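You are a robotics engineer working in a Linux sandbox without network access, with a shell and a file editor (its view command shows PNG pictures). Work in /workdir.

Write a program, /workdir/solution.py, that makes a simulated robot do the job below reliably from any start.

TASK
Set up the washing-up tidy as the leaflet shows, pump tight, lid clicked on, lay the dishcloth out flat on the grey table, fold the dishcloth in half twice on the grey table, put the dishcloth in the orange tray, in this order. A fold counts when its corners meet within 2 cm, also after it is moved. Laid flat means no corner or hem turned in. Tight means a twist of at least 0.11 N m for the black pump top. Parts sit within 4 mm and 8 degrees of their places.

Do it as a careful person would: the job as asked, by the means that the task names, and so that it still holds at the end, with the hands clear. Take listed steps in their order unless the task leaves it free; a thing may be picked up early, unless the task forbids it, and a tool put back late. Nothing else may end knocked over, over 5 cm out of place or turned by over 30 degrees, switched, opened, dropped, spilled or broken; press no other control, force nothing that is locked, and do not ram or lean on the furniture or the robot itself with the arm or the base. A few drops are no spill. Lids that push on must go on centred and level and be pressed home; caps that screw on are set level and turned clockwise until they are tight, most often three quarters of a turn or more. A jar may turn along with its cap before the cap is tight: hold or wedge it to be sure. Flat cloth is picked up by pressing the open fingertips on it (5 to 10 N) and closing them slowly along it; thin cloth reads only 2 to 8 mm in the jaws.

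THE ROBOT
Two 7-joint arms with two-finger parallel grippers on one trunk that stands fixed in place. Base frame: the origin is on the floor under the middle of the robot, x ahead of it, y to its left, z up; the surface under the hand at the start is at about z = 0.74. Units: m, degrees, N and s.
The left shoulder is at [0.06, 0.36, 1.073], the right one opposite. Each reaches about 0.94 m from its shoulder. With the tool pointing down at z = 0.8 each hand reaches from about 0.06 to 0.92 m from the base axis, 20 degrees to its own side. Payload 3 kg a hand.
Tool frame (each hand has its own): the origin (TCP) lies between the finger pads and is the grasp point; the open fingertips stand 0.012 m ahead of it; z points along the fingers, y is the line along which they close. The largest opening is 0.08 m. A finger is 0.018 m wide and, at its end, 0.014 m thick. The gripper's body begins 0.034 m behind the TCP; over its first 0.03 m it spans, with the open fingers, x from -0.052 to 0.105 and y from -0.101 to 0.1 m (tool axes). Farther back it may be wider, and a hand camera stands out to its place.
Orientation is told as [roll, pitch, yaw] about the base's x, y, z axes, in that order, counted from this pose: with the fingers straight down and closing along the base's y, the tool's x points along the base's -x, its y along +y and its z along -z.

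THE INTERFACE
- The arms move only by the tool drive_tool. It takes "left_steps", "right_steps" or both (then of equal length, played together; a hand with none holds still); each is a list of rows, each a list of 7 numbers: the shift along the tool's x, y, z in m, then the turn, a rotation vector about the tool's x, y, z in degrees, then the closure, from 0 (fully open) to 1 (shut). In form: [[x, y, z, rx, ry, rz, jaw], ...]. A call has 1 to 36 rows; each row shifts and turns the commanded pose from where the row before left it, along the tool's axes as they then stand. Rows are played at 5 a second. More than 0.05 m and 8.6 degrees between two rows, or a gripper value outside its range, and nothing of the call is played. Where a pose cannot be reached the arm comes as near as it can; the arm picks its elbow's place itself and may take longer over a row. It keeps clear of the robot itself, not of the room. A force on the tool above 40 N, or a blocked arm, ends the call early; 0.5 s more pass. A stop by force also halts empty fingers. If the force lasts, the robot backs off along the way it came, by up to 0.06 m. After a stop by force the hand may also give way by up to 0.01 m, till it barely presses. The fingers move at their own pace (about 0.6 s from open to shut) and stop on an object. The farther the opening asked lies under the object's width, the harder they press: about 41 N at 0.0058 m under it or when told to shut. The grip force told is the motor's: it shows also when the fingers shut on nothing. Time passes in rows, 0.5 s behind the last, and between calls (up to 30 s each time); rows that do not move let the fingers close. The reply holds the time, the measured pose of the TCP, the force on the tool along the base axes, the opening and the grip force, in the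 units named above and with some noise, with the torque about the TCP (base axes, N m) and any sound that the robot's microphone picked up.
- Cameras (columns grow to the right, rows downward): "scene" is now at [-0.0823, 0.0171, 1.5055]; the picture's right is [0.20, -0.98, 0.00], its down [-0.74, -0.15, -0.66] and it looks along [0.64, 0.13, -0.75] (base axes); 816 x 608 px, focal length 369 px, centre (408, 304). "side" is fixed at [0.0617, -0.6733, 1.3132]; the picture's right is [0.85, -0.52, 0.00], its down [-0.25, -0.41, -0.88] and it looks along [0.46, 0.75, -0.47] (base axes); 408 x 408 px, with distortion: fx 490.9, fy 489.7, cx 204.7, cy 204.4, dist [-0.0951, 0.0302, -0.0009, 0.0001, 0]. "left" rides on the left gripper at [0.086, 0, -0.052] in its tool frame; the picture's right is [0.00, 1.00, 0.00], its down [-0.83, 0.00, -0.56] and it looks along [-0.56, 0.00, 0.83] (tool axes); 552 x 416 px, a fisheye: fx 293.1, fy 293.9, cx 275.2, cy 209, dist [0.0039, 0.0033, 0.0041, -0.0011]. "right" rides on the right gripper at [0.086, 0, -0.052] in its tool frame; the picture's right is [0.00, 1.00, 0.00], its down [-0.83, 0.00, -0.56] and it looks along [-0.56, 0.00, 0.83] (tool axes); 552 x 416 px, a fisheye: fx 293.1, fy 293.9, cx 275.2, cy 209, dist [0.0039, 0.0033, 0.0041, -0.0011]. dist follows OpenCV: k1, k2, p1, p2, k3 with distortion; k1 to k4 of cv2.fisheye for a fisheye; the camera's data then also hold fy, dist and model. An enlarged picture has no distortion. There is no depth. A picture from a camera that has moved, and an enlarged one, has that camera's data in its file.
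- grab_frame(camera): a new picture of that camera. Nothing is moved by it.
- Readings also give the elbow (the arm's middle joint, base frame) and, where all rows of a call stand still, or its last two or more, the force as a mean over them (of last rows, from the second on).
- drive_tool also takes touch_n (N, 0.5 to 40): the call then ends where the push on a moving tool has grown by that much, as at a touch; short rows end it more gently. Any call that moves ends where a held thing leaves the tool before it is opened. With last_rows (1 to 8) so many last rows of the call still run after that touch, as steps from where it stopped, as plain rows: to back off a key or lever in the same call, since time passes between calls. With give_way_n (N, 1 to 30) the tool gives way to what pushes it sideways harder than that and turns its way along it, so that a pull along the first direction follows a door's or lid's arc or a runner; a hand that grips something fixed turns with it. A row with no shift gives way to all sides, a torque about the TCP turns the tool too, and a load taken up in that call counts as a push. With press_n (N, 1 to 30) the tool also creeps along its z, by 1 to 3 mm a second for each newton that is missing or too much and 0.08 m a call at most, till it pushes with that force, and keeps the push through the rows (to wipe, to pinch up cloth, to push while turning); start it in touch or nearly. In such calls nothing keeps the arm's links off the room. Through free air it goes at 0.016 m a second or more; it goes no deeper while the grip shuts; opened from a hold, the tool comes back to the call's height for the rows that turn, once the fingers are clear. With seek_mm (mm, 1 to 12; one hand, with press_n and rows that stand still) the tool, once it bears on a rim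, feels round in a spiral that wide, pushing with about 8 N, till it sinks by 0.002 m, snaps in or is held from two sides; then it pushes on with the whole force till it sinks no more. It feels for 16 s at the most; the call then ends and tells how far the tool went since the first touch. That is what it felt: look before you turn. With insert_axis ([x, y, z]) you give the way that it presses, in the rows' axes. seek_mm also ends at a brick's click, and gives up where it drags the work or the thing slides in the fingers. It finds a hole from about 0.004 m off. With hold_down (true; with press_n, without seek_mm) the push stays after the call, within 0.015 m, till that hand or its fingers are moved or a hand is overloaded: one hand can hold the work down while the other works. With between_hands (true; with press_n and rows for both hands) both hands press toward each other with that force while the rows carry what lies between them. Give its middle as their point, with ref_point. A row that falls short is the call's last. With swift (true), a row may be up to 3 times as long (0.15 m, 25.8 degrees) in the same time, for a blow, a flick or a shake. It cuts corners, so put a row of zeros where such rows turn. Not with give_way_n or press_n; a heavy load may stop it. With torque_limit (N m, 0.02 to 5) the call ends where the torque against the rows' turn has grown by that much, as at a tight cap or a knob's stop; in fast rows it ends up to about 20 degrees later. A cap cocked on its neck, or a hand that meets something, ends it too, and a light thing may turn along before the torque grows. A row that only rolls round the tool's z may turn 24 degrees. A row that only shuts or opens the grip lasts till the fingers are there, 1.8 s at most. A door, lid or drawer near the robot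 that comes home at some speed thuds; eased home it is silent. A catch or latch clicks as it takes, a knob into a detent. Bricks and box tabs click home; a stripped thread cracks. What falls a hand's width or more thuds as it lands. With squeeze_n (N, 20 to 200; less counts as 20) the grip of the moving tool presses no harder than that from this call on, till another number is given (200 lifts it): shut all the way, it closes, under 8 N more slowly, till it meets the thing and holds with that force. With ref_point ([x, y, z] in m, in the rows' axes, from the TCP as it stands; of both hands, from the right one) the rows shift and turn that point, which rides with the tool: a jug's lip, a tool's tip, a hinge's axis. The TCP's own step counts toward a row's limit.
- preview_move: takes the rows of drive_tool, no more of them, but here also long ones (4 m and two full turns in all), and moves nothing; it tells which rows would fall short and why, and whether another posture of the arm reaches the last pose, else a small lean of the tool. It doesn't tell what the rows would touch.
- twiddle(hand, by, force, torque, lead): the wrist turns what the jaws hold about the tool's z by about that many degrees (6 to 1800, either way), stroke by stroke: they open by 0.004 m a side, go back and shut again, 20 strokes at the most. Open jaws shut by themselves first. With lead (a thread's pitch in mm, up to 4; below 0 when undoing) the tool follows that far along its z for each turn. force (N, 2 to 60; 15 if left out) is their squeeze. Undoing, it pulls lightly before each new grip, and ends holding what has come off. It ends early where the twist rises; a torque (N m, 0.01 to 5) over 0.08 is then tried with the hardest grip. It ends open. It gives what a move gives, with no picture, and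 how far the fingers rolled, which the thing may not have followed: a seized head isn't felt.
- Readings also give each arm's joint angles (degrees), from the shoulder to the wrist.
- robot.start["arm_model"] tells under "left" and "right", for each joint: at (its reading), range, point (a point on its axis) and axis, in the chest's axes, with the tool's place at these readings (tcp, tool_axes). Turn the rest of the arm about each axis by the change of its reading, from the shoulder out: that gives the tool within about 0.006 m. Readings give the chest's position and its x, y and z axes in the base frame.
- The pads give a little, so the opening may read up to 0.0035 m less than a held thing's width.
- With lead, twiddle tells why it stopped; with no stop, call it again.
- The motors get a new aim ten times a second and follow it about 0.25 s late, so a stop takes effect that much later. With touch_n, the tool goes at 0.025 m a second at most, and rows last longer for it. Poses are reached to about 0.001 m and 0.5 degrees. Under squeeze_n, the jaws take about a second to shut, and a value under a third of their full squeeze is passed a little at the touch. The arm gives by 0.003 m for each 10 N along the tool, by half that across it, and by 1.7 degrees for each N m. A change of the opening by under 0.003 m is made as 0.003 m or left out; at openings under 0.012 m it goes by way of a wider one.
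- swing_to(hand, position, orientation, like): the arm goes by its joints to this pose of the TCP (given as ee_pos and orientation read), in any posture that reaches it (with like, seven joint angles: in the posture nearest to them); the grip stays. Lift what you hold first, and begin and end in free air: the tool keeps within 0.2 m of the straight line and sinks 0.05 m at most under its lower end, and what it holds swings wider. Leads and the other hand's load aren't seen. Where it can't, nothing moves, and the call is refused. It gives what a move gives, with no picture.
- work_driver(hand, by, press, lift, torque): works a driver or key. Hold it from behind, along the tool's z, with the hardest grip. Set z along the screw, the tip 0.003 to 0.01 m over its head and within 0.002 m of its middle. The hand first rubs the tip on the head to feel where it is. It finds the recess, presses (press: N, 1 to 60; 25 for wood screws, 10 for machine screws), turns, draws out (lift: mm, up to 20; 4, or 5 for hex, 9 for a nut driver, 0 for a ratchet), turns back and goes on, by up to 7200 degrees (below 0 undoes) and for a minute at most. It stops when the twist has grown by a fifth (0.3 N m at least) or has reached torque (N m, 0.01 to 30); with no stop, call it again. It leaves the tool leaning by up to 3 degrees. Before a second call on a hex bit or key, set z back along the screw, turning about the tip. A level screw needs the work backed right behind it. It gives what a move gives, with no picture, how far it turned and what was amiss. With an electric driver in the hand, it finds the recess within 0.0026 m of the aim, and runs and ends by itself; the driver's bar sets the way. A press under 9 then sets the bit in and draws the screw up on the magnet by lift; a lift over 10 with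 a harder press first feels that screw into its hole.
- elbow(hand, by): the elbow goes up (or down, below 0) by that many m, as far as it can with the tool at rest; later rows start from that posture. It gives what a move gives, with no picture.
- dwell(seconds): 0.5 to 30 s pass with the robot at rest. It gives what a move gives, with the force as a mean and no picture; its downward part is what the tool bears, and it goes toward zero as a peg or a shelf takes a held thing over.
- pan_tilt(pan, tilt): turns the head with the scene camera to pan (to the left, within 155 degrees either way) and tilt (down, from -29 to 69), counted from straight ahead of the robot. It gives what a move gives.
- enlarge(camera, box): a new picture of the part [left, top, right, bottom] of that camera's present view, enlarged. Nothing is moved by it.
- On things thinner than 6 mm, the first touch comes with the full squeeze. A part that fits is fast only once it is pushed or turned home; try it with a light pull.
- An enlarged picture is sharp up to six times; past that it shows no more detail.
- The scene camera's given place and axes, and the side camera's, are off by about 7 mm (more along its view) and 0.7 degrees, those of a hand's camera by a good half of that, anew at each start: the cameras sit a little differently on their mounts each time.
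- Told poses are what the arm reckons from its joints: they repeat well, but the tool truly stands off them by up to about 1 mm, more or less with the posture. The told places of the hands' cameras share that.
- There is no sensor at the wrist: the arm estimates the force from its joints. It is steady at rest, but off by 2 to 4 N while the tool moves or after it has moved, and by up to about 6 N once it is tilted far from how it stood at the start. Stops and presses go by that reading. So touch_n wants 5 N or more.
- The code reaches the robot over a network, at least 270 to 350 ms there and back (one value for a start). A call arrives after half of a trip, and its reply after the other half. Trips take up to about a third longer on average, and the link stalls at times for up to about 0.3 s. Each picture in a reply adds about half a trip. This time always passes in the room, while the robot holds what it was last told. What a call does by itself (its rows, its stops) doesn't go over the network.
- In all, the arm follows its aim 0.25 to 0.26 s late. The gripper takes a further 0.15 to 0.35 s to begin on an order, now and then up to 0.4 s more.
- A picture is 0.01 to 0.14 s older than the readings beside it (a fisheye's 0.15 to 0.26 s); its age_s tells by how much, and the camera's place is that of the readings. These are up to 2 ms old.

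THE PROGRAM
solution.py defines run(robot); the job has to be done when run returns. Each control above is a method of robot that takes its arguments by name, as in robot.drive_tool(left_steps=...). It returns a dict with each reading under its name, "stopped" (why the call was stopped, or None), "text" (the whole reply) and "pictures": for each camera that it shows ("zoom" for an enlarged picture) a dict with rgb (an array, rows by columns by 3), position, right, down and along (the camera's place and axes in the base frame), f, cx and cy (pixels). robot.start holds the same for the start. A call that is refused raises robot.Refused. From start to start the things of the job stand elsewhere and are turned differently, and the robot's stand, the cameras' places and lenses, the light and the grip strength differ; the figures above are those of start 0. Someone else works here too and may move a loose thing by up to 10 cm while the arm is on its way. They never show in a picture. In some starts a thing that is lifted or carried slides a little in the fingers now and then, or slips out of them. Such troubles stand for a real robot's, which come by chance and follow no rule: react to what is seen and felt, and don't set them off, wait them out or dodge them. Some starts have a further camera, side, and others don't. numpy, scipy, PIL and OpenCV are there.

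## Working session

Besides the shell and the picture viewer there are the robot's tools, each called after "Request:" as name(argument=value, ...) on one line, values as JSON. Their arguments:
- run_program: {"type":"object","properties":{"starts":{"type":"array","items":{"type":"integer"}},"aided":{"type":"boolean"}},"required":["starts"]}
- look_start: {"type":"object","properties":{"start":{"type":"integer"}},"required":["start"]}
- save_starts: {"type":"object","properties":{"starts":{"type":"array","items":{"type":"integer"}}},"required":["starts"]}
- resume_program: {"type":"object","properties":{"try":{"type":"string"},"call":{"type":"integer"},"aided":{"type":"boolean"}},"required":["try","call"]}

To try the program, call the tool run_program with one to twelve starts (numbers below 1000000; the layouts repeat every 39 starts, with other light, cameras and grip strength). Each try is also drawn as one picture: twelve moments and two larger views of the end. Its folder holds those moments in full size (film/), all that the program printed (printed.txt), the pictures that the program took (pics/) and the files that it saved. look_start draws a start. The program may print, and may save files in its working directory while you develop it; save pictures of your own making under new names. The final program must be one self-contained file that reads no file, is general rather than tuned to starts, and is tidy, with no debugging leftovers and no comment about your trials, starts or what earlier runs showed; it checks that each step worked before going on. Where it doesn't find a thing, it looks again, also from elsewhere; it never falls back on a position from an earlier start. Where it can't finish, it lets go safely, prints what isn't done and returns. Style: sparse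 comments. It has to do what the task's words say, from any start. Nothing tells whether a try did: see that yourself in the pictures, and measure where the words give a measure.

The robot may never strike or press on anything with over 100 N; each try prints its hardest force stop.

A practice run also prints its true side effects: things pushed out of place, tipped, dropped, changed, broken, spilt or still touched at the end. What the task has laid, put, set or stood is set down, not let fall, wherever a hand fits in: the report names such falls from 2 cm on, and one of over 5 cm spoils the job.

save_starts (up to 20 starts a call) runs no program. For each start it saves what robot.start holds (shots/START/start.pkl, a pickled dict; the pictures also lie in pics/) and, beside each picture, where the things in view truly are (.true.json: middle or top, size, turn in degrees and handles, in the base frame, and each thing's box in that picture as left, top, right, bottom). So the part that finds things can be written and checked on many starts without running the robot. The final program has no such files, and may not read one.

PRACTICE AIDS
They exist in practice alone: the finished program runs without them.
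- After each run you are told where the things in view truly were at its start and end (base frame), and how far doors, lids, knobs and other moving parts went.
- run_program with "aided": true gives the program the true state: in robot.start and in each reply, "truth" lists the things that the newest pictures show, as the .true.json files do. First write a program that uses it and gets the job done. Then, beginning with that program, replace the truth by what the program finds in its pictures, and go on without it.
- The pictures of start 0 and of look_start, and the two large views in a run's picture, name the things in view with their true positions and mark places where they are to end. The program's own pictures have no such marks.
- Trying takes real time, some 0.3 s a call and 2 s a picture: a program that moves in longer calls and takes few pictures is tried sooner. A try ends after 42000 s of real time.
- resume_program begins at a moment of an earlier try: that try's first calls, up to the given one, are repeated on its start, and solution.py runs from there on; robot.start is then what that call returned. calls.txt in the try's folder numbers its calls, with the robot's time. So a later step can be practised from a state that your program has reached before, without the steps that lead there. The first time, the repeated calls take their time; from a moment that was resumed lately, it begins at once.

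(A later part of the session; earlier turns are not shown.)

```bash
cd /workdir; cat src/b_room.py src/c_view.py src/e_sheet.py dev/build.py dev/aided.py
```

```text
# ---------------------------------------------------------------- the things

# Round parts as stacked cylinders (radius, from, to) on their own z axis; the pump's spout lies along its x.
ROUND = {
    'bottle': [(0.025, 0, 0.076), (0.02, 0.076, 0.082), (0.013, 0.082, 0.098)],
    'dish': [(0.028, 0, 0.028)],
    'brush': [(0.0235, 0, 0.03), (0.016, 0.03, 0.064)],
    'tin': [(0.022, 0, 0.075)],
    'lid': [(0.0225, 0, 0.017)],
    'pump': [(0.003, 0, 0.05), (0.017, 0.05, 0.0675), (0.01, 0.0675, 0.09)]}
BOXES = {'base': (0.216, 0.08, 0.022), 'block': (0.048, 0.048, 0.056), 'tray': (0.19, 0.24, 0.022)}
WELLS = {'bottle': (-0.07, 0.026), 'dish': (0.0, 0.029), 'tin': (0.07, 0.023)}
WELL_FLOOR = 0.006
COLLAR = 0.059


def upright(pos, yaw=0.0):
    return Pose(np.array(pos, float), spin(yaw * UP))


def on(pose, local):
    return pose.pos + np.asarray(local, float) @ pose.axes.T


def solids_of(name, pose):
    if name in BOXES:
        return [box(on(pose, UP * BOXES[name][2] / 2), BOXES[name], pose.axes)]
    if name == 'leaflet':
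        return [box(on(pose, (0.096, 0, 0.1325)), (0.012, 0.43, 0.335), pose.axes @ spin([0, 36, 0]))]
    solids = [cylinder(pose.pos, pose.axes[:, 2], *part) for part in ROUND[name]]
    if name == 'pump':
        solids.append(box(on(pose, (0.02, 0, 0.0833)), (0.028, 0.007, 0.007), pose.axes))
    return solids


def spheres_of(name, pose):
    rims = [(r * np.cos(a), r * np.sin(a), z) for r, *ends in ROUND[name] for z in ends for a in np.arange(8) * np.pi / 4]
    return balls(on(pose, rims), 0.002)


class Room:
    """What is known of where things are."""

    def __init__(self):
        self.things = {}
        self.wall = None
        self.front = None
        self.cloth = np.zeros((0, 4))

    def solids(self, *without):
        solids = [half_space(TABLE * UP, UP), half_space(vec(0, self.wall, 0), vec(0, -1, 0)),
                  half_space(vec(self.front + 0.705, 0, 0), vec(-1, 0, 0)),
                  box(vec(self.front + 0.4, self.wall - 1.4, 0.5), (0.9, 1.0, 0.86)),
                  box(vec(-0.03, 0, TABLE / 2), (0.36, 1.1, TABLE)), cylinder(vec(-0.15, 0, 0), UP, 0.1, 0, 1.7)]
        if len(self.cloth) and 'cloth' not in without:
            solids.append(cluster(self.cloth))
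        return solids + [s for name, pose in self.things.items() if name not in without for s in solids_of(name, pose)]

    def seat(self, name):
        if name in WELLS:
            return on(self.things['base'], (WELLS[name][0], 0, WELL_FLOOR))
        holder, height = {'pump': ('bottle', 0.04), 'brush': ('dish', 0.004), 'lid': ('tin', 0.069)}[name]
        return self.things[holder].pos + height * UP
# ---------------------------------------------------------------- pictures

LENS_AT = vec(0.086, 0, -0.052)
CLEAR_SIGHT = unit(vec(-0.375, 0, 0.927))  # middle of what a hand camera sees past the fingers


class View:
    """A picture and its camera; `mount` corrects the camera's place and turn in the frame `holder`."""

    def __init__(self, picture, holder=np.eye(3), mount=np.zeros(6)):
        self.rgb = np.asarray(picture['rgb'], np.float32)
        self.told = Pose(vec(picture['position']), Rotation.from_matrix(np.c_[picture['right'], picture['down'], picture['along']]).as_matrix())
        self.focal = vec(picture['f'], picture.get('fy', picture['f']))
        self.centre = vec(picture['cx'], picture['cy'])
        self.fisheye = np.r_[1, picture['dist']][::-1] if picture.get('model') == 'fisheye' else None
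        self.holder = holder
        self.correct(mount)

    def correct(self, mount):
        self.pos = self.told.pos + self.holder @ mount[:3]
        self.axes = spin(self.holder @ mount[3:]) @ self.told.axes

    def project(self, points):
        d = (points - self.pos) @ self.axes
        if self.fisheye is None:
            return self.centre + self.focal * d[..., :2] / np.maximum(d[..., 2:], 1e-6)
        off = np.maximum(norm(d[..., :2]), 1e-9)
        angle = np.arctan2(off, d[..., 2])
        return self.centre + self.focal * d[..., :2] * (angle * np.polyval(self.fisheye, angle ** 2) / off)[..., None]

    def rays(self, pixels):
        flat = (pixels - self.centre) / self.focal
        depth = np.ones(flat.shape[:-1])
        if self.fisheye is not None:
            angle = off = np.maximum(norm(flat), 1e-9)
            for _ in range(4):
                angle = off / np.polyval(self.fisheye, angle ** 2)
            depth = off / np.tan(angle)
        return unit(np.concatenate([flat, depth[..., None]], -1)) @ self.axes.T

    def on_plane(self, pixels, z):
        rays = self.rays(pixels)
        return self.pos + rays * ((z - self.pos[2]) / rays[..., 2])[..., None]

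    def sample(self, points, image=None):
        pixels = self.project(points).astype(np.float32)
        return cv2.remap(self.rgb if image is None else image, pixels[..., 0], pixels[..., 1], cv2.INTER_LINEAR)


def ground_grid(centre, half, step, yaw=0.0):
    """Points of a level square, rows running against its x and columns against its y."""
    line = -np.arange(-half, half + step / 2, step)
    return centre + line[:, None, None] * heading(yaw) + line[None, :, None] * heading(yaw + 90)


def viewpoints(target, distance, leans=(0, 10, 20), yaws=np.arange(-180, 180, 15.0)):
    options = []
    for lean in leans:
        for yaw in yaws:
            axes = tool_axes(yaw, 22 - lean)
            options.append((target - axes @ (distance * CLEAR_SIGHT + LENS_AT), axes, abs(lean - leans[0]) / 10, None))
    return options
# ---------------------------------------------------------------- seeing the cloth

# The cloth's own frame has x along a short hem and y along a long one; corners are numbered anticlockwise.
CLOTH = vec(0.275, 0.33)
CORNERS = np.array([(0, 0), (1, 0), (1, 1), (0, 1)]) * CLOTH
Tip = namedtuple('Tip', 'pos inward fill')
Corner = namedtuple('Corner', 'pos inward number face misfit')


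def disc(radius):
    return cv2.getStructuringElement(cv2.MORPH_ELLIPSE, (2 * radius + 1,) * 2)


def soft(depth):
    return np.clip(depth / 0.003 + 0.5, 0, 1)


def plaid(points):
    """Greenness of the cloth at points of its own frame: 1 in the checks, 0 beside it."""
    inside = soft(CLOTH / 2 - np.abs(points - CLOTH / 2)).prod(-1)
    check = soft(np.abs(wrap(points - (0.002, 0.0313), vec(0.0346, 0.0341))) - 0.0037).prod(-1)
    return (inside * (0.26 + 0.74 * check)).astype(np.float32)


def corner_patch(number, face, line):
    a, b = np.meshgrid(line, line, indexing='ij')[::face]
    return plaid(CORNERS[number] + a[..., None] * heading(90 * number)[:2] + b[..., None] * heading(90 * number + 90)[:2])


class Outline:
    """The cloth as seen from above, in a level picture of 1 mm pixels."""
    STEP = 0.001

    def __init__(self, view, centre, half=0.3):
        self.grid = ground_grid(at_height(centre, TABLE + 0.003), half, self.STEP)
        self.image = view.sample(self.grid)
        red, green, blue = np.log(cv2.GaussianBlur(self.image, (0, 0), 0.9) + 6).transpose(2, 0, 1)
        tint, warmth = green - (red + blue) / 2, green - red
        grey = (np.abs(tint - 0.015) < 0.05) & (np.abs(warmth) < 0.25) & (green > 3.5)
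        tint, warmth = tint - np.median(tint[grey]), warmth - np.median(warmth[grey])
        checks = cv2.morphologyEx(((tint > 0.17) & (warmth > 0.15)).astype(np.uint8), cv2.MORPH_OPEN, disc(1))
        if checks.sum() < 2000:
            raise Trouble('the dishcloth is not in view')
        mask = cv2.dilate(checks, disc(10)) & (tint > 0.05) & (warmth > 0.03)
        mask = cv2.morphologyEx(cv2.morphologyEx(mask, cv2.MORPH_CLOSE, disc(4)), cv2.MORPH_OPEN, disc(2))
        contour = max(cv2.findContours(mask, cv2.RETR_EXTERNAL, cv2.CHAIN_APPROX_NONE)[0], key=cv2.contourArea)
        self.mask = cv2.drawContours(np.zeros_like(mask), [contour], 0, 1, -1)
        self.green = np.clip(tint / np.percentile(tint[checks > 0], 50), 0, 1) * cv2.dilate(self.mask, disc(3))
        self.green = self.green.astype(np.float32)
        self.index = contour[:, 0, 1], contour[:, 0, 0]
        self.edge = self.grid[self.index]
        self.area = self.mask.sum() * self.STEP ** 2
        self.centre = self.grid[self.mask > 0].mean(0)

    def at(self, points, image=None):
        pixels = ((self.grid[0, 0] - points) / self.STEP).astype(np.float32)
        return cv2.remap(self.green if image is None else image, pixels[..., 1], pixels[..., 0], cv2.INTER_LINEAR)

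    def tips(self):
        kernel = disc(20).astype(np.float32)
        fill = cv2.filter2D(self.mask.astype(np.float32), -1, kernel / kernel.sum())[self.index]
        tips = []
        for i in np.flatnonzero((fill <= ndimage.minimum_filter1d(fill, 31, mode='wrap')) & (fill < 0.44)):
            near = (self.mask > 0) & (norm(self.grid - self.edge[i]) < 0.025)
            if all(norm(self.edge[i] - tip.pos) > 0.015 for tip in tips):
                tips.append(Tip(self.edge[i], bearing(self.grid[near].mean(0) - self.edge[i]), fill[i]))
        return tips

    def corner(self, tip):
        """The corner of the pattern that looks most like this tip."""
        line, search = np.arange(-10, 53) * self.STEP, np.arange(-20, 59) * self.STEP
        weight = (1 / (1 + (np.hypot(*np.meshgrid(line, line)) / 0.05) ** 4)).astype(np.float32)
        kinds = [(number, face, corner_patch(number, face, line)) for number in range(4) for face in (1, -1)]
        found = []
        for inward in tip.inward + np.arange(-24, 25, 3):
            a, b = heading(inward - 45), heading(inward + 45)
            seen = self.at(tip.pos + search[:, None, None] * a + search[None, :, None] * b)
            for number, face, patch in kinds:
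                misfit, _, (j, i), _ = cv2.minMaxLoc(cv2.matchTemplate(seen, patch, cv2.TM_SQDIFF, mask=weight))
                pos = tip.pos + (search[i] - line[0]) * a + (search[j] - line[0]) * b
                found.append(Corner(pos, inward, number, face, np.sqrt(max(misfit, 0) / (weight ** 2).sum()) + 0.015 * (face < 0)))
        self.found = found  #DEV
        return min(found, key=lambda c: c.misfit)

    def quad(self):
        """Corners where straight lines fitted to the four sides meet."""
        rect = cv2.boxPoints(cv2.minAreaRect((self.edge[:, :2] * 1000).astype(np.float32))) / 1000
        lines = []
        for a, b in zip(rect, np.roll(rect, -1, 0)):
            along = unit(b - a)
            out = vec(along[1], -along[0])
            s, d = (self.edge[:, :2] - a) @ along / norm(b - a), (self.edge[:, :2] - a) @ out
            side = (s > 0.15) & (s < 0.85) & (np.abs(d) < 0.04)
            slope, offset = np.polyfit(s[side], d[side], 1) if side.sum() > 20 else (0, 0)
            lines.append((a + offset * out, b - a + slope * out))
        return np.array([vec(p + u * np.linalg.solve(np.c_[u, -v], q - p)[0], TABLE) for (p, u), (q, v) in zip(lines, lines[1:] + lines[:1])])


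class Sheet:
    """The whole pattern laid over the picture, bent a little to fit."""

    def __init__(self, outline):
        self.outline = outline
        self.points = np.stack(np.meshgrid(*(np.arange(-0.016, side + 0.016, 0.002) for side in CLOTH), indexing='ij'), -1)
        self.pattern = plaid(self.points)
        smooth = cv2.GaussianBlur(outline.green, (0, 0), 1.5)
        slope = np.gradient(smooth, axis=0) + 1j * np.gradient(smooth, axis=1)
        weave = np.degrees(np.angle((slope ** 4).sum())) / 4
        found = []
        for yaw, face in lattice(weave + np.arange(0, 360, 90), [1, -1]):
            grid = ground_grid(outline.centre, 0.26, 0.002, yaw + 180)[:, ::int(face)]
            misfit, _, (j, i), _ = cv2.minMaxLoc(cv2.matchTemplate(outline.at(grid, smooth), self.pattern, cv2.TM_SQDIFF))
            terms = np.zeros((10, 2))
            terms[1:3] = np.array([heading(yaw)[:2], heading(yaw + 90 * face)[:2]]) * 0.15
            terms[0] = grid[i, j, :2] + (CLOTH / 2 - self.points[0, 0]) @ terms[1:3] / 0.15
            found.append((misfit, terms))
        self.misfit, self.terms = min((self.bend(terms, smooth) for _, terms in sorted(found, key=lambda f: f[0])[:4]), key=lambda f: f[0])
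        self.seen = outline.at(self.place(self.points))

    @staticmethod
    def powers(points):
        x, y = np.moveaxis((points - CLOTH / 2) / 0.15, -1, 0)
        return np.stack([x ** (n - k) * y ** k for n in range(4) for k in range(n + 1)], -1)

    def place(self, points, terms=None):
        flat = self.powers(np.asarray(points)) @ (self.terms if terms is None else terms)
        return np.concatenate([flat, np.full(flat.shape[:-1] + (1,), TABLE)], -1)

    def bend(self, terms, smooth):
        powers = self.powers(self.points).reshape(-1, 10)
        stiffness = np.diag(np.repeat([0, 1e5, 1e5, 3e5, 3e5, 3e5, 6e5, 6e5, 6e5, 6e5], 2))
        slopes = [-g / self.outline.STEP for g in np.gradient(smooth)]
        start, wanted = terms, cv2.GaussianBlur(self.pattern, (0, 0), 0.7)
        for _ in range(12):
            world = self.place(self.points, terms)
            error = (self.outline.at(world, smooth) - wanted).ravel()
            slope = np.stack([self.outline.at(world, g).ravel() for g in slopes], -1)
            rows = (powers[:, :, None] * slope[:, None, :]).reshape(-1, 20)
            weighted = rows.T / (1 + (error / 0.25) ** 2)
            terms = terms - np.linalg.solve(weighted @ rows + stiffness, weighted @ error + stiffness @ (terms - start).ravel()).reshape(10, 2)
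        return np.sqrt(np.mean(error ** 2)), terms

    def missing(self):
        """Area of each corner's check that is not where it should be."""
        gone = (self.pattern > 0.9) & (self.seen < 0.4)
        return np.array([(gone & (norm(self.points - corner) < 0.04)).sum() * 4e-6 for corner in CORNERS])
"""build.py [final] parts...: concatenates src parts into solution.py (or dev/mod.py with 'mod')."""
import sys,re
args=sys.argv[1:]
final='final' in args; mod='mod' in args
parts=[a for a in args if a not in('final','mod')]
out=[]
for i,p in enumerate(parts):
    s=open('/workdir/'+p).read().strip('\n')
    if final:
        s=re.sub(r'(?ms)^ *#DEV\{.*?#DEV\}\n?','',s)
        s='\n'.join(l for l in s.split('\n') if '#DEV' not in l).replace(' as e:',':')
    out.append(s)
    if i==0 and not final: out.append(open('/workdir/dev/devhead.py').read())
open('/workdir/dev/mod.py' if mod else '/workdir/solution.py','w').write('\n\n\n'.join(out)+'\n')
NAMES = {'tidy base': 'base', 'brown soap bottle': 'bottle', 'black pump top': 'pump', 'pump block': 'block', 'brush dish': 'dish',
         'round pot brush': 'brush', 'steel tin': 'tin', 'wooden tin lid': 'lid', 'orange tray': 'tray', 'tidy leaflet': 'leaflet'}


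def project(p, X):
    d = np.asarray(X, float) - p['position']; x = d @ p['right']; y = d @ p['down']; z = d @ p['along']
    if p.get('model') == 'fisheye':
        r = np.hypot(x, y) + 1e-12; t = np.arctan2(r, z); k = p['dist']; t2 = t * t
        s = t * (1 + t2 * (k[0] + t2 * (k[1] + t2 * (k[2] + t2 * k[3])))) / r
    else: s = 1 / np.maximum(z, 1e-6)
    return np.stack([p['cx'] + p['f'] * x * s, p['cy'] + p.get('fy', p['f']) * y * s], -1)


class TrueEyes:
    def __init__(self, body, room):
        self.body, self.room = body, room
        self.side = None
        self.take(body.robot.start, body.robot.start['pictures'].get('left') if body.robot.start.get('pictures') else None)

    def look(self, camera='left'):
        r = self.body.call('grab_frame', camera=camera)
        self.take(r, r['pictures'][camera] if camera == 'left' else None)
        return r['pictures'][camera]

    def take(self, reply, pic):
        room = self.room
        for t in reply.get('truth', []):
            _LOG['truth'][t['name']] = t
            if t['name'] == 'grey table':
                room.wall, room.front = t['top'][1] + 0.459, t['top'][0] - 0.3525
                room.things.setdefault('leaflet', upright((t['top'][0] + 0.096, t['top'][1] + 0.17, TABLE)))
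            if t['name'] == 'dishcloth':
                c = np.array(t['centre']); room.cloth = balls([vec(c[:2] + d, t['top_z'] - 0.06) for d in lattice([-0.03, 0.03], [-0.03, 0.03])], 0.06)
            n = NAMES.get(t['name'])
            if n is None: continue
            c = np.array(t['centre'])
            if n == 'leaflet':
                room.things[n] = upright(at_height(c, TABLE) - 0.0965 * heading(t['yaw'] + 90), t['yaw'] + 90)
            elif n == 'pump':
                if t['tilt'] < 20:
                    s = heading(t['yaw'] - 90)
                    room.things[n] = upright(c - 0.0085 * s - 0.045 * UP, t['yaw'] - 90)
                else:
                    el = np.radians(90 - t['tilt'])
                    a = heading(t['yaw'] - 90) * np.cos(el) + UP * np.sin(el)
                    best = []
                    for sg in (1, -1):
                        s = sg * heading(t['yaw']) * np.cos(np.radians(24)) - UP * np.sin(np.radians(24))
                        s = unit(s - a * (s @ a))
                        P = Pose(c - 0.0085 * s - 0.045 * a, np.c_[s, np.cross(a, s), a])
                        v = 0
                        if pic is not None:
                            uv = project(pic, on(P, [(0.02, 0, 0.0833), (0.028, 0, 0.0833), (0, 0, 0.085), (0, 0, 0.06), (-0.012, 0, 0.06), (0.012, 0, 0.06)])).astype(int)
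                            im = pic['rgb']; v = im[np.clip(uv[:, 1], 0, im.shape[0] - 1), np.clip(uv[:, 0], 0, im.shape[1] - 1)].mean()
                            v -= im[np.clip(project(pic, on(P, [(0, 0, 0.01), (0, 0, 0.025)])).astype(int)[:, 1], 0, im.shape[0] - 1), np.clip(project(pic, on(P, [(0, 0, 0.01), (0, 0, 0.025)])).astype(int)[:, 0], 0, im.shape[1] - 1)].mean() * 0.5
                        best.append((v, sg, P))
                    if pic is not None or n not in room.things:
                        room.things[n] = min(best, key=lambda b: b[0])[2]
            else:
                room.things[n] = upright(c - t['size'][2] / 2 * UP, t['yaw'])


def show(*names):
    for k, t in _LOG['truth'].items():
        if NAMES.get(k) in names: log('   TRUE', NAMES[k], t['centre'], 'yaw', t['yaw'], 'tilt', t['tilt'], t['foot_top_z'], {a: b for a, b in t.items() if a not in ('name', 'centre', 'size', 'yaw', 'tilt', 'foot_top_z', 'box')} or '')
```

```bash
cd /workdir; cat dev/cl4.py
```

```text
# A way to take the cloth: the place down from the held hem and along it, the closing direction, the opening, where the cloth leaves the jaws,
# the hand's shift as the jaws open, and how far the way into the cloth is turned from straight down it.
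Nip = namedtuple('Nip', 'down along angle opening foot shift bias')
NIPS = {'bis': Nip(0.014, 0.014, 45, 0.036, (0.027, 0.027), 0.022, 45),
        'cross': Nip(0.022, 0.022, -45, 0.046, (0.022, 0.03), 0, 45),
        'hem': Nip(0.02, 0, 90, 0.056, (0.02, 0.08), 0.028, 0)}
Pinch = namedtuple('Pinch', 'pos inward opening slack', defaults=[0])
Hold = namedtuple('Hold', 'station flip skew lean end_lean')


def cloth_truth(say=None):
    c = _LOG['truth']['dishcloth']
    if say is not None: log('CLOTH', say, c['own_corners'], c['lies_open'], c['top_z'])
    return np.array(c['own_corners']), c['lies_open']


def spins(v):
    return spin(v.reshape(-1, 3)).reshape(v.shape + (3,))


def cloth_axes(hand, style, pos, inward, share=1):
    """Closing along `inward`, leaning about that line; off the table, the tool also leans to keep the wrist in easy reach."""
    flip, skew, lean, end_lean = np.asarray(style, float).T
    inward, lean = np.broadcast_arrays(inward + (1 - share) * skew, lean + share * (end_lean - lean))
    axes = spins(lean[..., None] * heading(inward)) @ spins((inward + flip)[..., None] * UP) @ tool_axes(0)
    wrist = pos - 0.207 * axes[..., 2] - hand.chain.points[0]
    height = pos[..., 2] - TABLE
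    excess = (np.clip(norm(wrist) - 0.755, 0, 0.1) * np.clip((height - 0.04) / 0.06, 0, 1)
              - np.clip(0.29 - norm(wrist[..., :2]), 0, 0.1) * np.clip((height - 0.025) / 0.035, 0, 1))
    return spins(300 * excess[..., None] * unit(np.cross(wrist, UP))) @ axes


class Laundry:
    def __init__(self, body, room):
        self.body, self.room = body, room
        self.hands = body.left, body.right
        self.n = 0
        self.middle = room.wall - 0.459
        self.lane = self.middle - 0.16
        self.near = max(room.front + 0.025, 0.34)
        self.centre = vec(self.near + 0.165, self.lane, TABLE)
        self.holds = {}
        self.offset = np.zeros(3)

    def solids(self):
        return self.room.solids('cloth', *self.ignored)
    ignored = ()

    def park(self, hand):
        pos = vec(0.4, self.lane + 0.36 * hand.side, 1.08)
        if norm(hand.pos - pos) > 0.03:
            options = [(pos, tool_axes(yaw), abs(yaw) / 50, None) for yaw in (0, -20, 20)]
            hand.swing(hand.stations(options, self.solids(), hand.gap, 0.0), self.solids())

    def look(self, hand):
        self.body.call('grab_frame', camera=hand.name)

    def scene(self, tag):
        self.body.call('enlarge', camera='scene', box=[300, 190, 620, 430])
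        C, op = cloth_truth(tag)
        o = (self.hands[0].pos + self.hands[1].pos) / 2
        log('STATE', tag, op, ' '.join('(%4.0f %4.0f %4.0f)' % tuple(q) for q in 1000 * (C - at_height(o, o[2] if 'hang' in tag else TABLE + .001))))
        return C, op

    def view(self, hand, centre, distance, leans=(0, 10, 20), yaws=np.arange(-180, 180, 15.0)):
        self.park(hand.other)
        hand.swing(hand.stations(viewpoints(centre, distance, leans, yaws), self.room.solids(), hand.gap, 0.0), self.room.solids())
        return View(self.body.call('enlarge', camera=hand.name, box=[110, 0, 440, 295])['pictures']['zoom'])

    def survey(self, tag, centre=None, distance=0.45):
        centre = self.centre if centre is None else centre
        view = self.view(self.body.right, centre, distance)
        C, op = cloth_truth(tag)
        outline = Outline(view, centre)
        outline.corners = [outline.corner(t) for t in outline.tips()] if tag.startswith('pass') else []
        near = [C[c.number] - c.pos for c in outline.corners if c.misfit < 0.14 and norm((C[c.number] - c.pos)[:2]) < 0.012 and C[c.number, 2] < TABLE + 0.005]
        if near: self.offset = at_height(np.median(near, 0), 0)
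        log('   offset', self.offset, len(near))
        im = outline.image[..., ::-1].astype(np.uint8).copy(); self.n += 1
        px = lambda p: (int((outline.grid[0, 0, 1] - p[1]) * 1000), int((outline.grid[0, 0, 0] - p[0]) * 1000))
        for i, c in enumerate(C - self.offset): cv2.circle(im, px(c), 2, (0, 0, 255), -1); cv2.putText(im, str(i), px(c), 0, 0.5, (0, 255, 255))
        cv2.putText(im, '%s %.2f' % (tag, op), (85, 110), 0, 0.7, (0, 255, 255), 2)
        cv2.imwrite('top%02d.png' % self.n, im[70:530, 70:530])
        return outline

    def tray_grips(self, pose):
        ahead = max((s * pose.axes[:, 1] for s in (1, -1)), key=lambda a: a[0])
        return at_height(pose.pos - 0.1185 * ahead, TABLE + 0.02), bearing(ahead)

    def slide_tray(self, goal):
        hand, room = self.body.right, self.room
        rim, yaw = self.tray_grips(room.things['tray'])
        end, end_yaw = self.tray_grips(goal)
        hand.set_gap(0.03)
        options = [(rim, tool_axes(yaw + turn, pitch), abs(pitch) / 10, None) for turn in (-90, 90) for pitch in (0, -15, 15)]
        stations = hand.stations(options, room.solids('cloth', 'tray'), 0.03, 0.07)
        corner = vec(min(rim[0], end[0]), (end if end[0] > rim[0] else rim)[1], rim[2])
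        way = np.vstack([np.linspace(rim, corner, 4), np.linspace(corner, end, 10)])
        turned = np.r_[np.linspace(0, 1, 4), np.ones(10)] if end[0] > rim[0] else np.r_[np.zeros(4), np.linspace(0, 1, 10)]
        axes = spins(turned[:, None, None] * (end_yaw - yaw) * UP) @ np.array([s.axes for s in stations])
        q, fine = hand.chain.follow(np.array([s.q for s in stations]), np.broadcast_to(way[:, None], axes.shape[:-1]), axes)
        extra = 20 * ~fine.all(0) + np.maximum(15 - hand.chain.leeway(q).min(0), 0) / 5 + crowding(clearance(room.solids('cloth', 'tray')[1:], hand.hull(q)).min(0))
        stations = sorted((s._replace(cost=s.cost + e) for s, e in zip(stations, extra)), key=lambda s: s.cost); log('   tray cost %.1f' % stations[0].cost)
        station = hand.swing(stations, room.solids('cloth'))
        hand.move(station.pos, touch_n=8)
        hand.set_gap(0)
        axes = spin((end_yaw - yaw) * UP) @ station.axes
        self.duet({hand: [(corner, axes if end[0] > rim[0] else station.axes), (end, axes)]}, step=0.025, turn=4, check=False)
        hand.set_gap(0.03)
        hand.move(hand.pos + 0.1 * UP)
        room.things['tray'] = goal

    def finger(self, pos, yaws):
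        """Brings the shut fingertips of the better placed hand to just over a point."""
        low = at_height(pos, TABLE + 0.021)
        options = [(low, tool_axes(yaw), 0, None) for yaw in yaws]
        found = [(s[0].cost + 3 * hand.side * (self.lane - pos[1]), hand.side, s) for hand in self.hands for s in [hand.stations(options, self.solids(), 0.0, 0.08, alone=True)] if s]
        if not found: raise Trouble('the cloth cannot be reached')
        _, side, stations = min(found, key=lambda f: f[0])
        hand = self.hands[side < 0]
        self.park(hand.other)
        hand.set_gap(0)
        hand.swing(stations, self.solids())
        hand.move(at_height(pos, TABLE + 0.03))
        return hand

    def tug(self, pos, shift):
        hand = self.finger(pos, bearing(shift) + np.array([0, 180, 30, -30, 150, -150]))
        self.bear({hand: pos}, 4)
        hand.move(hand.aim.pos + shift, step=0.008)
        self.rise([hand])

    def sweep(self, pos, inward, variant):
        at = lambda s, z: at_height(pos + (s + 0.009) * heading(inward), TABLE + 0.012 + z)
        hand = self.finger(at(0.05, 0), [inward, inward + 180])
        way = [(0.05, 0.004), (0.034, 0.004), (0.02, 0.012), (0.008, 0.012), (-0.008, 0.007)] if variant else [(0.05, 0.004), (0.02, 0.004), (0.006, 0.006), (-0.008, 0.006)]
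        self.duet({hand: [(at(*p), None) for p in way]}, step=0.005, check=False)
        self.bear({hand: hand.aim.pos}, 5)
        self.rise([hand])

    def plan(self, pinches, courses):
        """Postures from which the hands can pinch and then follow their courses of (position, closing direction, share)."""
        solids, plans = self.solids(), []
        for hand, pinch in pinches.items():
            low = at_height(pinch.pos, TABLE + 0.021)
            styles = lattice([-90, 90], np.linspace(-pinch.slack, pinch.slack, 5 if pinch.slack else 1), [0, -15, 15, -30, 30], [0])
            options = [(low, axes, abs(style[1]) / 20 + abs(style[2]) / 15, tuple(style[:3])) for style, axes in zip(styles, cloth_axes(hand, styles, low, pinch.inward, 0))]
            stations = hand.stations(options, solids, pinch.opening, 0.07, alone=True, keep=len(options))
            stations = [s for i, s in enumerate(stations) if sum(s.tag == t.tag for t in stations[:i]) < 2]
            holds = [Hold(s, *s.tag, lean) for s in stations for lean in (0, -15, 15, -30, 30) if abs(lean - s.tag[2]) <= (30 if pinch.slack else 15)]
            if not holds:
                return 99, None
            pos, *rest = (np.array(column)[:, None] for column in zip((low, pinch.inward, 0), *courses[hand]))
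            axes = cloth_axes(hand, [h[1:] for h in holds], pos, *rest)
            q, fine = hand.chain.follow(np.array([h.station.q for h in holds]), np.broadcast_to(pos, axes.shape[:-1]), axes)
            cost = (np.array([h.station.cost + (abs(h.end_lean) + abs(h.end_lean - h.lean)) / 30 for h in holds])
                    + np.maximum(20 - hand.chain.leeway(q).min(0), 0) / 10 + np.maximum(50 - q[..., 3].min(0), 0) / 6
                    + 20 * (1 - fine.mean(0)) + 20 * ~fine.all(0))
            order = np.argsort(cost)
            keep = [i for n, i in enumerate(order) if sum(holds[i][1:4] == holds[j][1:4] for j in order[:n]) < (1 if pinch.slack else 4)][:36]
            hulls = hand.hull(q[np.r_[0:len(q) - 1:2, -1]][:, keep])
            room = clearance(solids[1:], hulls).min(0)
            plans.append(([holds[i] for i in keep], cost[keep] + crowding(room / 2) + 20 * (room < 0.003), hulls))
        (firsts, first_cost, first_hulls), (seconds, second_cost, second_hulls) = plans
        apart = np.array([separation(first_hulls[:, i, None], second_hulls).min(0) for i in range(len(firsts))])
        cost = first_cost[:, None] + second_cost + crowding(apart / 2) + 40 * (apart < 0.004)
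        i, j = np.unravel_index(cost.argmin(), cost.shape)
        return cost[i, j], dict(zip(pinches, (firsts[i], seconds[j])))

    def pinch(self, pinches, holds, force=7):
        """The hands hover, go down and pinch; returns those that hold cloth."""
        self.holds = holds
        self.body.play({h: [(h.aim.pos, h.aim.axes, 1 - p.opening / OPEN)] for h, p in pinches.items()})
        middle = np.mean([p.pos for p in pinches.values()], 0)
        for hand in sorted(pinches, key=lambda h: h.side):
            if hand.side < 0: self.park(hand.other)
            station = holds[hand].station
            aside = station.above + 0.04 * unit(at_height(station.pos - middle, 0)) + 0.02 * UP
            q = hand.chain.approach(station.q, aside, station.axes, 5)
            if norm(hand.chain.pose(q)[0] - aside) < 0.001 and q[3] > 30:
                station = station._replace(above=aside, q=q)
            hand.swing([station], self.solids())
            p = pinches[hand]; log('   pinch', hand.name, p.pos, 'dir %.0f' % p.inward, np.array(holds[hand][1:]), 'yaw %.0f' % (bearing(-station.axes[:, 0])), np.round(hand.q))
        self.duet({h: [(s.above, s.axes), (at_height(s.pos, TABLE + 0.034 + self.thick), s.axes), (at_height(s.pos, TABLE + 0.026 + self.thick), s.axes)] for h, (s, *_) in holds.items()}, step=0.025)
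        if force: self.bear({h: s.pos for h, (s, *_) in holds.items()}, force)
        else: self.duet({h: [(at_height(s.pos, TABLE + 0.0135 + self.thick + 0.009 * norm(h.axes[:2, 2])), s.axes)] for h, (s, *_) in holds.items()}, step=0.005)
        self.body.play({h: [(h.aim.pos, h.aim.axes, 1 - (0.014 + share * (p.opening - 0.014)) * (share > 0) / OPEN) for share in np.linspace(1, 0, 9)[1:]] for h, p in pinches.items()})
        if any(h.gap > 0.012 for h in holds):
            self.body.play({h: h.path(count=2) for h in holds})
        log('   HELD', [(h.name[0], h.gap) for h in holds])
        return [h for h in holds if h.gap > 0.0012]
    thick = 0

    def bear(self, places, force):
        """Sets the fingertips down at these places till each hand bears on the table with about that force."""
        rest = {h: h.force[2] for h in places}
        heights = {h: TABLE + 0.0135 + 0.009 * norm(h.axes[:2, 2]) + self.thick - GIVE * force * 0.7 for h in places}
        for attempt in range(4):
            count = max(len(h.path(at_height(p, heights[h]), count=1 if attempt else 4)) for h, p in places.items())
            ways = {h: h.path(at_height(p, heights[h]), count=count) for h, p in places.items()}
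            self.body.play({h: way + way[-1:] for h, way in ways.items()})
            missing = {h: force - (h.force[2] - rest[h] + (h.pos[2] - heights[h]) / GIVE) / 2 for h in places}
            log('   bear', [(round(h.force[2] - rest[h], 1), round((h.pos[2] - heights[h]) / GIVE, 1)) for h in places])
            if max(np.abs(list(missing.values()))) < 0.3 * force + 0.5:
                break
            heights = {h: heights[h] - GIVE * missing[h] for h in places}

    def follow(self, courses, **options):
        return self.duet({h: [(p, cloth_axes(h, self.holds[h][1:], p, *rest)) for p, *rest in course]
                          for h, course in courses.items()}, **options)

    def duet(self, ways, step=0.03, turn=7.0, check=True, **options):
        paths = {hand: [] for hand in ways}
        for goals in zip(*ways.values()):
            starts = {hand: paths[hand][-1] if paths[hand] else hand.aim for hand in ways}
            count = max(len(hand.path(*goal, step, turn, start=starts[hand])) for hand, goal in zip(ways, goals))
            for hand, goal in zip(ways, goals):
                paths[hand] += hand.path(*goal, step, turn, count, starts[hand])
        Q = {}
        if check:
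            S = {}
            for hand, poses in paths.items():
                q, fine = hand.chain.follow(hand.q, np.array([p[0] for p in poses]), np.array([p[1] for p in poses]))
                S[hand] = hand.spheres(q); Q[hand] = q[-1]
                room = clearance(self.solids()[1:], S[hand]).min()
                if not fine.all() or room < 0.005: log('   WARN', hand.name, 'fine %.2f' % fine.mean(), 'room %.3f' % room, np.round(q[-1]))
            if len(S) == 2:
                gap = min(clearance([cluster(a)], b) for a, b in zip(*S.values()))
                if gap < 0.01: log('   WARN hands %.3f' % gap)
        reply = self.body.play(paths, **options)
        for h, q in Q.items():
            if np.abs(q - h.q).max() > 6 and not reply['stopped']: log('   DRIFT', h.name, np.round(q), np.round(h.q))
        return reply

    def let_go(self, shifts, openings, pulls=None):
        """Opens by degrees while each hand shifts, so that the finger on the cloth's side stays where it is."""
        shares = np.linspace(0, 1, 6)
        paths = {h: [(h.aim.pos + lagging * shift, h.aim.axes, 1 - max(share * openings[h], 0.014) / OPEN)
                     for lagging, share in zip(shares, [*shares[1:], 1])] for h, shift in shifts.items()}
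        if pulls:
            for h, path in paths.items():
                path += [(path[-1][0] + s * pulls[h], *path[-1][1:]) for s in np.linspace(0, 1, 5)]
        self.body.play(paths)

    def rise(self, hands):
        middle = np.mean([h.aim.pos for h in hands], 0)
        self.duet({h: [(at_height(h.aim.pos, max(h.aim.pos[2] + 0.02, TABLE + 0.06)), None),
                       (at_height(h.aim.pos + 0.02 * unit(h.aim.pos - middle), max(h.aim.pos[2] + 0.04, TABLE + 0.11)), None)] for h in hands}, check=False)

    def give_up(self, pinches):
        self.let_go({h: np.zeros(3) for h in pinches}, {h: p.opening for h, p in pinches.items()}); self.rise(list(pinches))

    def laying(self, drop, low, y, mode):
        """Way of the hands that lays down what hangs `drop` below them."""
        front, near = self.room.front, self.near
        if mode == 'edge':
            back, end, sunk = front - (0.06 if front > 0.28 else 0.04), near + drop + 0.005, np.clip(0.4 * drop, 0.065, 0.12)
            profile = [(back, drop + 0.06), (back, sunk), (front + 0.03, sunk - 0.005), (end - 0.04, low + 0.015), (end, low)]
        elif mode == 'ramp':
            back, end = near - 0.05, near + drop + 0.05
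            profile = [(back, drop + 0.06), (back, drop + 0.035), (back + 0.12, drop - 0.025), (end - 0.03, low + 0.015), (end, low)]
        else:
            back, end = min(front + 0.44, 0.81, near + drop + 0.13), near + 0.02
            profile = [(back, drop + 0.06), (back, drop + 0.025), (back - 0.07, drop - 0.02), (end + 0.04, low + 0.03), (end, low)]
        corners = np.array([vec(x, y, TABLE + h) for x, h in profile])
        return [corners[0]] + [p for a, b in zip(corners, corners[1:]) for p in np.linspace(a, b, 2 + int(norm(b - a) / 0.09))[1:]]

    def shake(self):
        shifts = [0.07, -0.07] * 3 + [0, 0, 0]
        self.body.play({h: [(h.aim.pos + vec(s, 0, 0), h.aim.axes, h.jaw) for s in shifts] for h in self.hands}, swift=True)

    def plan_spread(self, tips, nips, centre, edge, slack):
        left, right = self.hands
        across = at_height(tips[0].pos - tips[1].pos, 0)
        swing = wrap(90 - bearing(across))
        if abs(swing) > 115:
            return 99, None
        away = (centre - tips[0].pos) @ np.cross(across, UP) < 0
        nips, pinches, senses = dict(zip(self.hands, nips)), {}, {}
        for hand, tip in zip(self.hands, tips):
            nip, senses[hand] = nips[hand], hand.side * (1 if away else -1)
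            down = tip.inward - nip.bias * senses[hand]
            pinches[hand] = Pinch(tip.pos + nip.down * heading(down) + nip.along * heading(down + 90 * senses[hand]), down + senses[hand] * nip.angle, nip.opening, slack)
        across = pinches[left].pos - pinches[right].pos
        middle, span = at_height(pinches[right].pos + across / 2, TABLE + 0.1), norm(across)
        way = self.laying(sum(CLOTH) - edge - 0.022, 0.036, self.lane, 'edge' if away else 'toward')
        top = vec(np.clip(middle[0] - 0.1 * away, self.near + 0.08, 0.62), self.lane, 1.11)
        closing, lifts, courses = {}, {}, {}
        for hand, pinch in pinches.items():
            turn = swing + wrap(180 * away + senses[hand] * nips[hand].angle - pinch.inward - swing)
            closing[hand] = pinch.inward + turn
            arm = hand.side * unit(across) / 2
            lifts[hand] = [(middle - 0.03 * UP + arm * max(0.92 * span, 0.19), pinch.inward, 0)] + [
                (middle + s * (top - middle) + spin(s * wrap(90 - bearing(across)) * UP) @ arm * max(0.92 * span, 0.205), pinch.inward + s * turn, s) for s in np.linspace(0, 1, 9)[1:]]
            out = vec(0, hand.side * (edge - sum(n.foot[1] for n in nips.values())) / 2, 0)
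            courses[hand] = lifts[hand] + [(p + out, closing[hand], 1) for p in [top, *way, at_height(way[-1] + nips[hand].shift * heading(180 * (not away)), TABLE + 0.02)]]
        cost, holds = self.plan(pinches, courses)
        return cost + 4 * (not away), (pinches, holds, lifts, top, closing, away, nips, edge)

    def spread(self, plan, shaking):
        left, right = self.hands
        pinches, holds, lifts, top, closing, away, nips, edge = plan
        if len(self.pinch(pinches, holds, 8)) < 2:
            return self.give_up(pinches)
        if norm(left.pos - right.pos) < 0.19:
            self.duet({h: [(h.pos + 0.015 * UP, None)] for h in pinches}, check=False)
            if self.follow({h: lift[:1] for h, lift in lifts.items()}, step=0.005, touch_n=7)['stopped']:
                log('   TOO SHORT'); return self.give_up(pinches)
        else:
            self.follow({h: lift[:1] for h, lift in lifts.items()})
        self.follow({h: lift[1:] for h, lift in lifts.items()}, step=0.048, turn=8.4)
        if min(left.gap, right.gap) > 0.0008:
            self.duet({h: [(top + vec(0, 0.21 * h.side, 0), None)] for h in pinches}, step=0.0035, touch_n=5, check=False)
        span = norm(left.pos - right.pos)
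        log('   SPAN %.3f edge %.3f' % (span, span + sum(n.foot[1] for n in nips.values())), 'away' if away else 'toward')
        ahead = heading(180 * (not away))
        way = self.laying(sum(CLOTH) - edge - 0.022, 0.036, self.lane, 'edge' if away else 'toward')
        bar = lambda points, slack=0.002: {h: [(p + vec(0, (span / 2 - slack) * h.side, 0), closing[h], 1) for p in points] for h in pinches}
        for attempt in range(2):
            self.scene('hang')
            self.follow(bar(way), step=0.03)
            C, op = self.scene('laid')
            far = np.argsort(C @ ahead)[:2]
            if attempt or not shaking or op > 0.93 and abs(norm(C[far[0]] - C[far[1]]) - edge) < 0.012 and C[far, 2].max() < TABLE + 0.012: break
            self.follow(bar([at_height(way[-1] - 0.06 * ahead, TABLE + 0.15), top], 0.008), step=0.045)
            self.scene('hang0')
            self.shake(); log('   SHAKEN', left.gap, right.gap)
        self.bear({h: h.aim.pos for h in pinches}, 4)
        self.let_go({h: -nips[h].shift * heading(closing[h]) for h in pinches}, {h: nips[h].opening + 0.002 for h in pinches},
                    {h: 0.01 * ahead + vec(0, 0.003 * h.side, 0) for h in pinches})
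        self.rise(self.hands)
        return True

    def plan_drape(self, points, opening, way):
        """Pinches across the line through the two points, lifts, turns that line along y and follows the way."""
        plans, middle = [], np.mean(points, 0)
        for first, second in (points, points[::-1]):
            swing = wrap(90 - bearing(first - second))
            if abs(swing) > 115: continue
            high = at_height(middle, way[0][2])
            stops = [(at_height(middle, z), 0) for z in np.linspace(TABLE + 0.045, high[2], 3)[:2]] + [(high + s * (way[0] - high), s) for s in np.linspace(0, 1, 7)] + [(p, 1) for p in way[1:]]
            pinches = {h: Pinch(p, -swing, opening) for h, p in zip(self.hands, (first, second))}
            courses = {h: [(p + spin(s * swing * UP) @ (pinch.pos - middle), (s - 1) * swing, min(n / 8, 1)) for n, (p, s) in enumerate(stops)] for h, pinch in pinches.items()}
            cost, holds = self.plan(pinches, courses)
            plans.append((cost, pinches, holds, courses))
        log('   drape options', [round(p[0], 1) for p in plans])
        return min(plans, key=lambda p: p[0])

    def drape(self, tag, plan, force, least, shift, again=()):
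        cost, pinches, holds, courses = plan
        hands = list(pinches)
        self.pinch(pinches, holds, force)
        if min(h.gap for h in hands) < least:
            self.give_up(pinches); return False
        self.follow({h: c[:9] for h, c in courses.items()}, step=0.03)
        self.scene(tag + ' hang')
        self.follow({h: c[9:] for h, c in courses.items()}, step=0.02)
        self.scene(tag + ' laid')
        half = norm(hands[0].aim.pos - hands[1].aim.pos) / 2
        for name, way in again:
            bar = lambda points: {h: [(p + vec(0, half * h.side, 0), 0, 1) for p in points] for h in hands}
            self.follow(bar([at_height(hands[0].aim.pos / 2 + hands[1].aim.pos / 2 - vec(0.05, 0, 0), way[0][2]), way[0]]), step=0.035)
            if 'shake' in name: self.shake()
            self.follow(bar(way[1:]), step=0.02)
            self.scene(tag + ' laid ' + name)
        for h in hands: self.look(h)
        self.left_at = [at_height(h.pos, TABLE) for h in hands]
        if shift < 0:
            self.bear({h: h.aim.pos for h in hands}, 4)
        self.let_go({h: vec(abs(shift), 0, 0) for h in hands}, {h: 0.04 if shift < 0 else 0.03 for h in hands})
        self.rise(hands)
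        return True


def fake_quad(q, stage): return q


def spread_of(C): return norm(C[:, None] - C).max()


def hem_point(outline, start, toward, reach):
    """The place on the outline `reach` short of the point nearest `toward`, coming from `start`."""
    n = len(outline.edge)
    i, j = (norm((outline.edge - p)[:, :2]).argmin() for p in (start, toward))
    sense = 1 if (j - i) % n < n / 2 else -1
    arc = outline.edge[(i + sense * np.arange((sense * (j - i)) % n + 1)) % n]
    ok = np.flatnonzero((norm(arc - arc[-1]) > reach) & (norm(arc - arc[0]) < 0.225))
    if not len(ok): return None
    p = arc[ok[-1]]
    near = (outline.mask > 0) & (norm(outline.grid - p) < 0.018)
    return Tip(p, bearing(outline.grid[near].mean(0) - p), 0.5)


def gather_views(job, room):
    left, right = job.hands
    parts = np.mean([p.pos for n, p in room.things.items() if n not in ('tray', 'leaflet')], 0); parts[2] = TABLE
    heap = at_height(room.cloth[:, :3].mean(0), TABLE)
    for hand, centre, distance, leans, yaws in [(left, parts, 0.46, (0, 10), (0, -15, 15)), (left, parts, 0.4, (15, 5, 25), (90, 75, 105, 60)),
                                                (left, heap, 0.35, (20, 10), (-60, -45, -75)), (left, parts, 0.4, (10, 0), (-165, -150, -180, -135)),
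                                                (right, heap, 0.35, (20, 10), (60, 45, 75)), (right, heap, 0.35, (10, 0), (165, 150, 180, 135)), (right, heap, 0.35, (10, 0), (-60, -45, -75, -30))]:
        try: job.view(hand, centre, distance, leans, yaws)
        except Trouble as e: log('   no view', hand.name, yaws, e)
```

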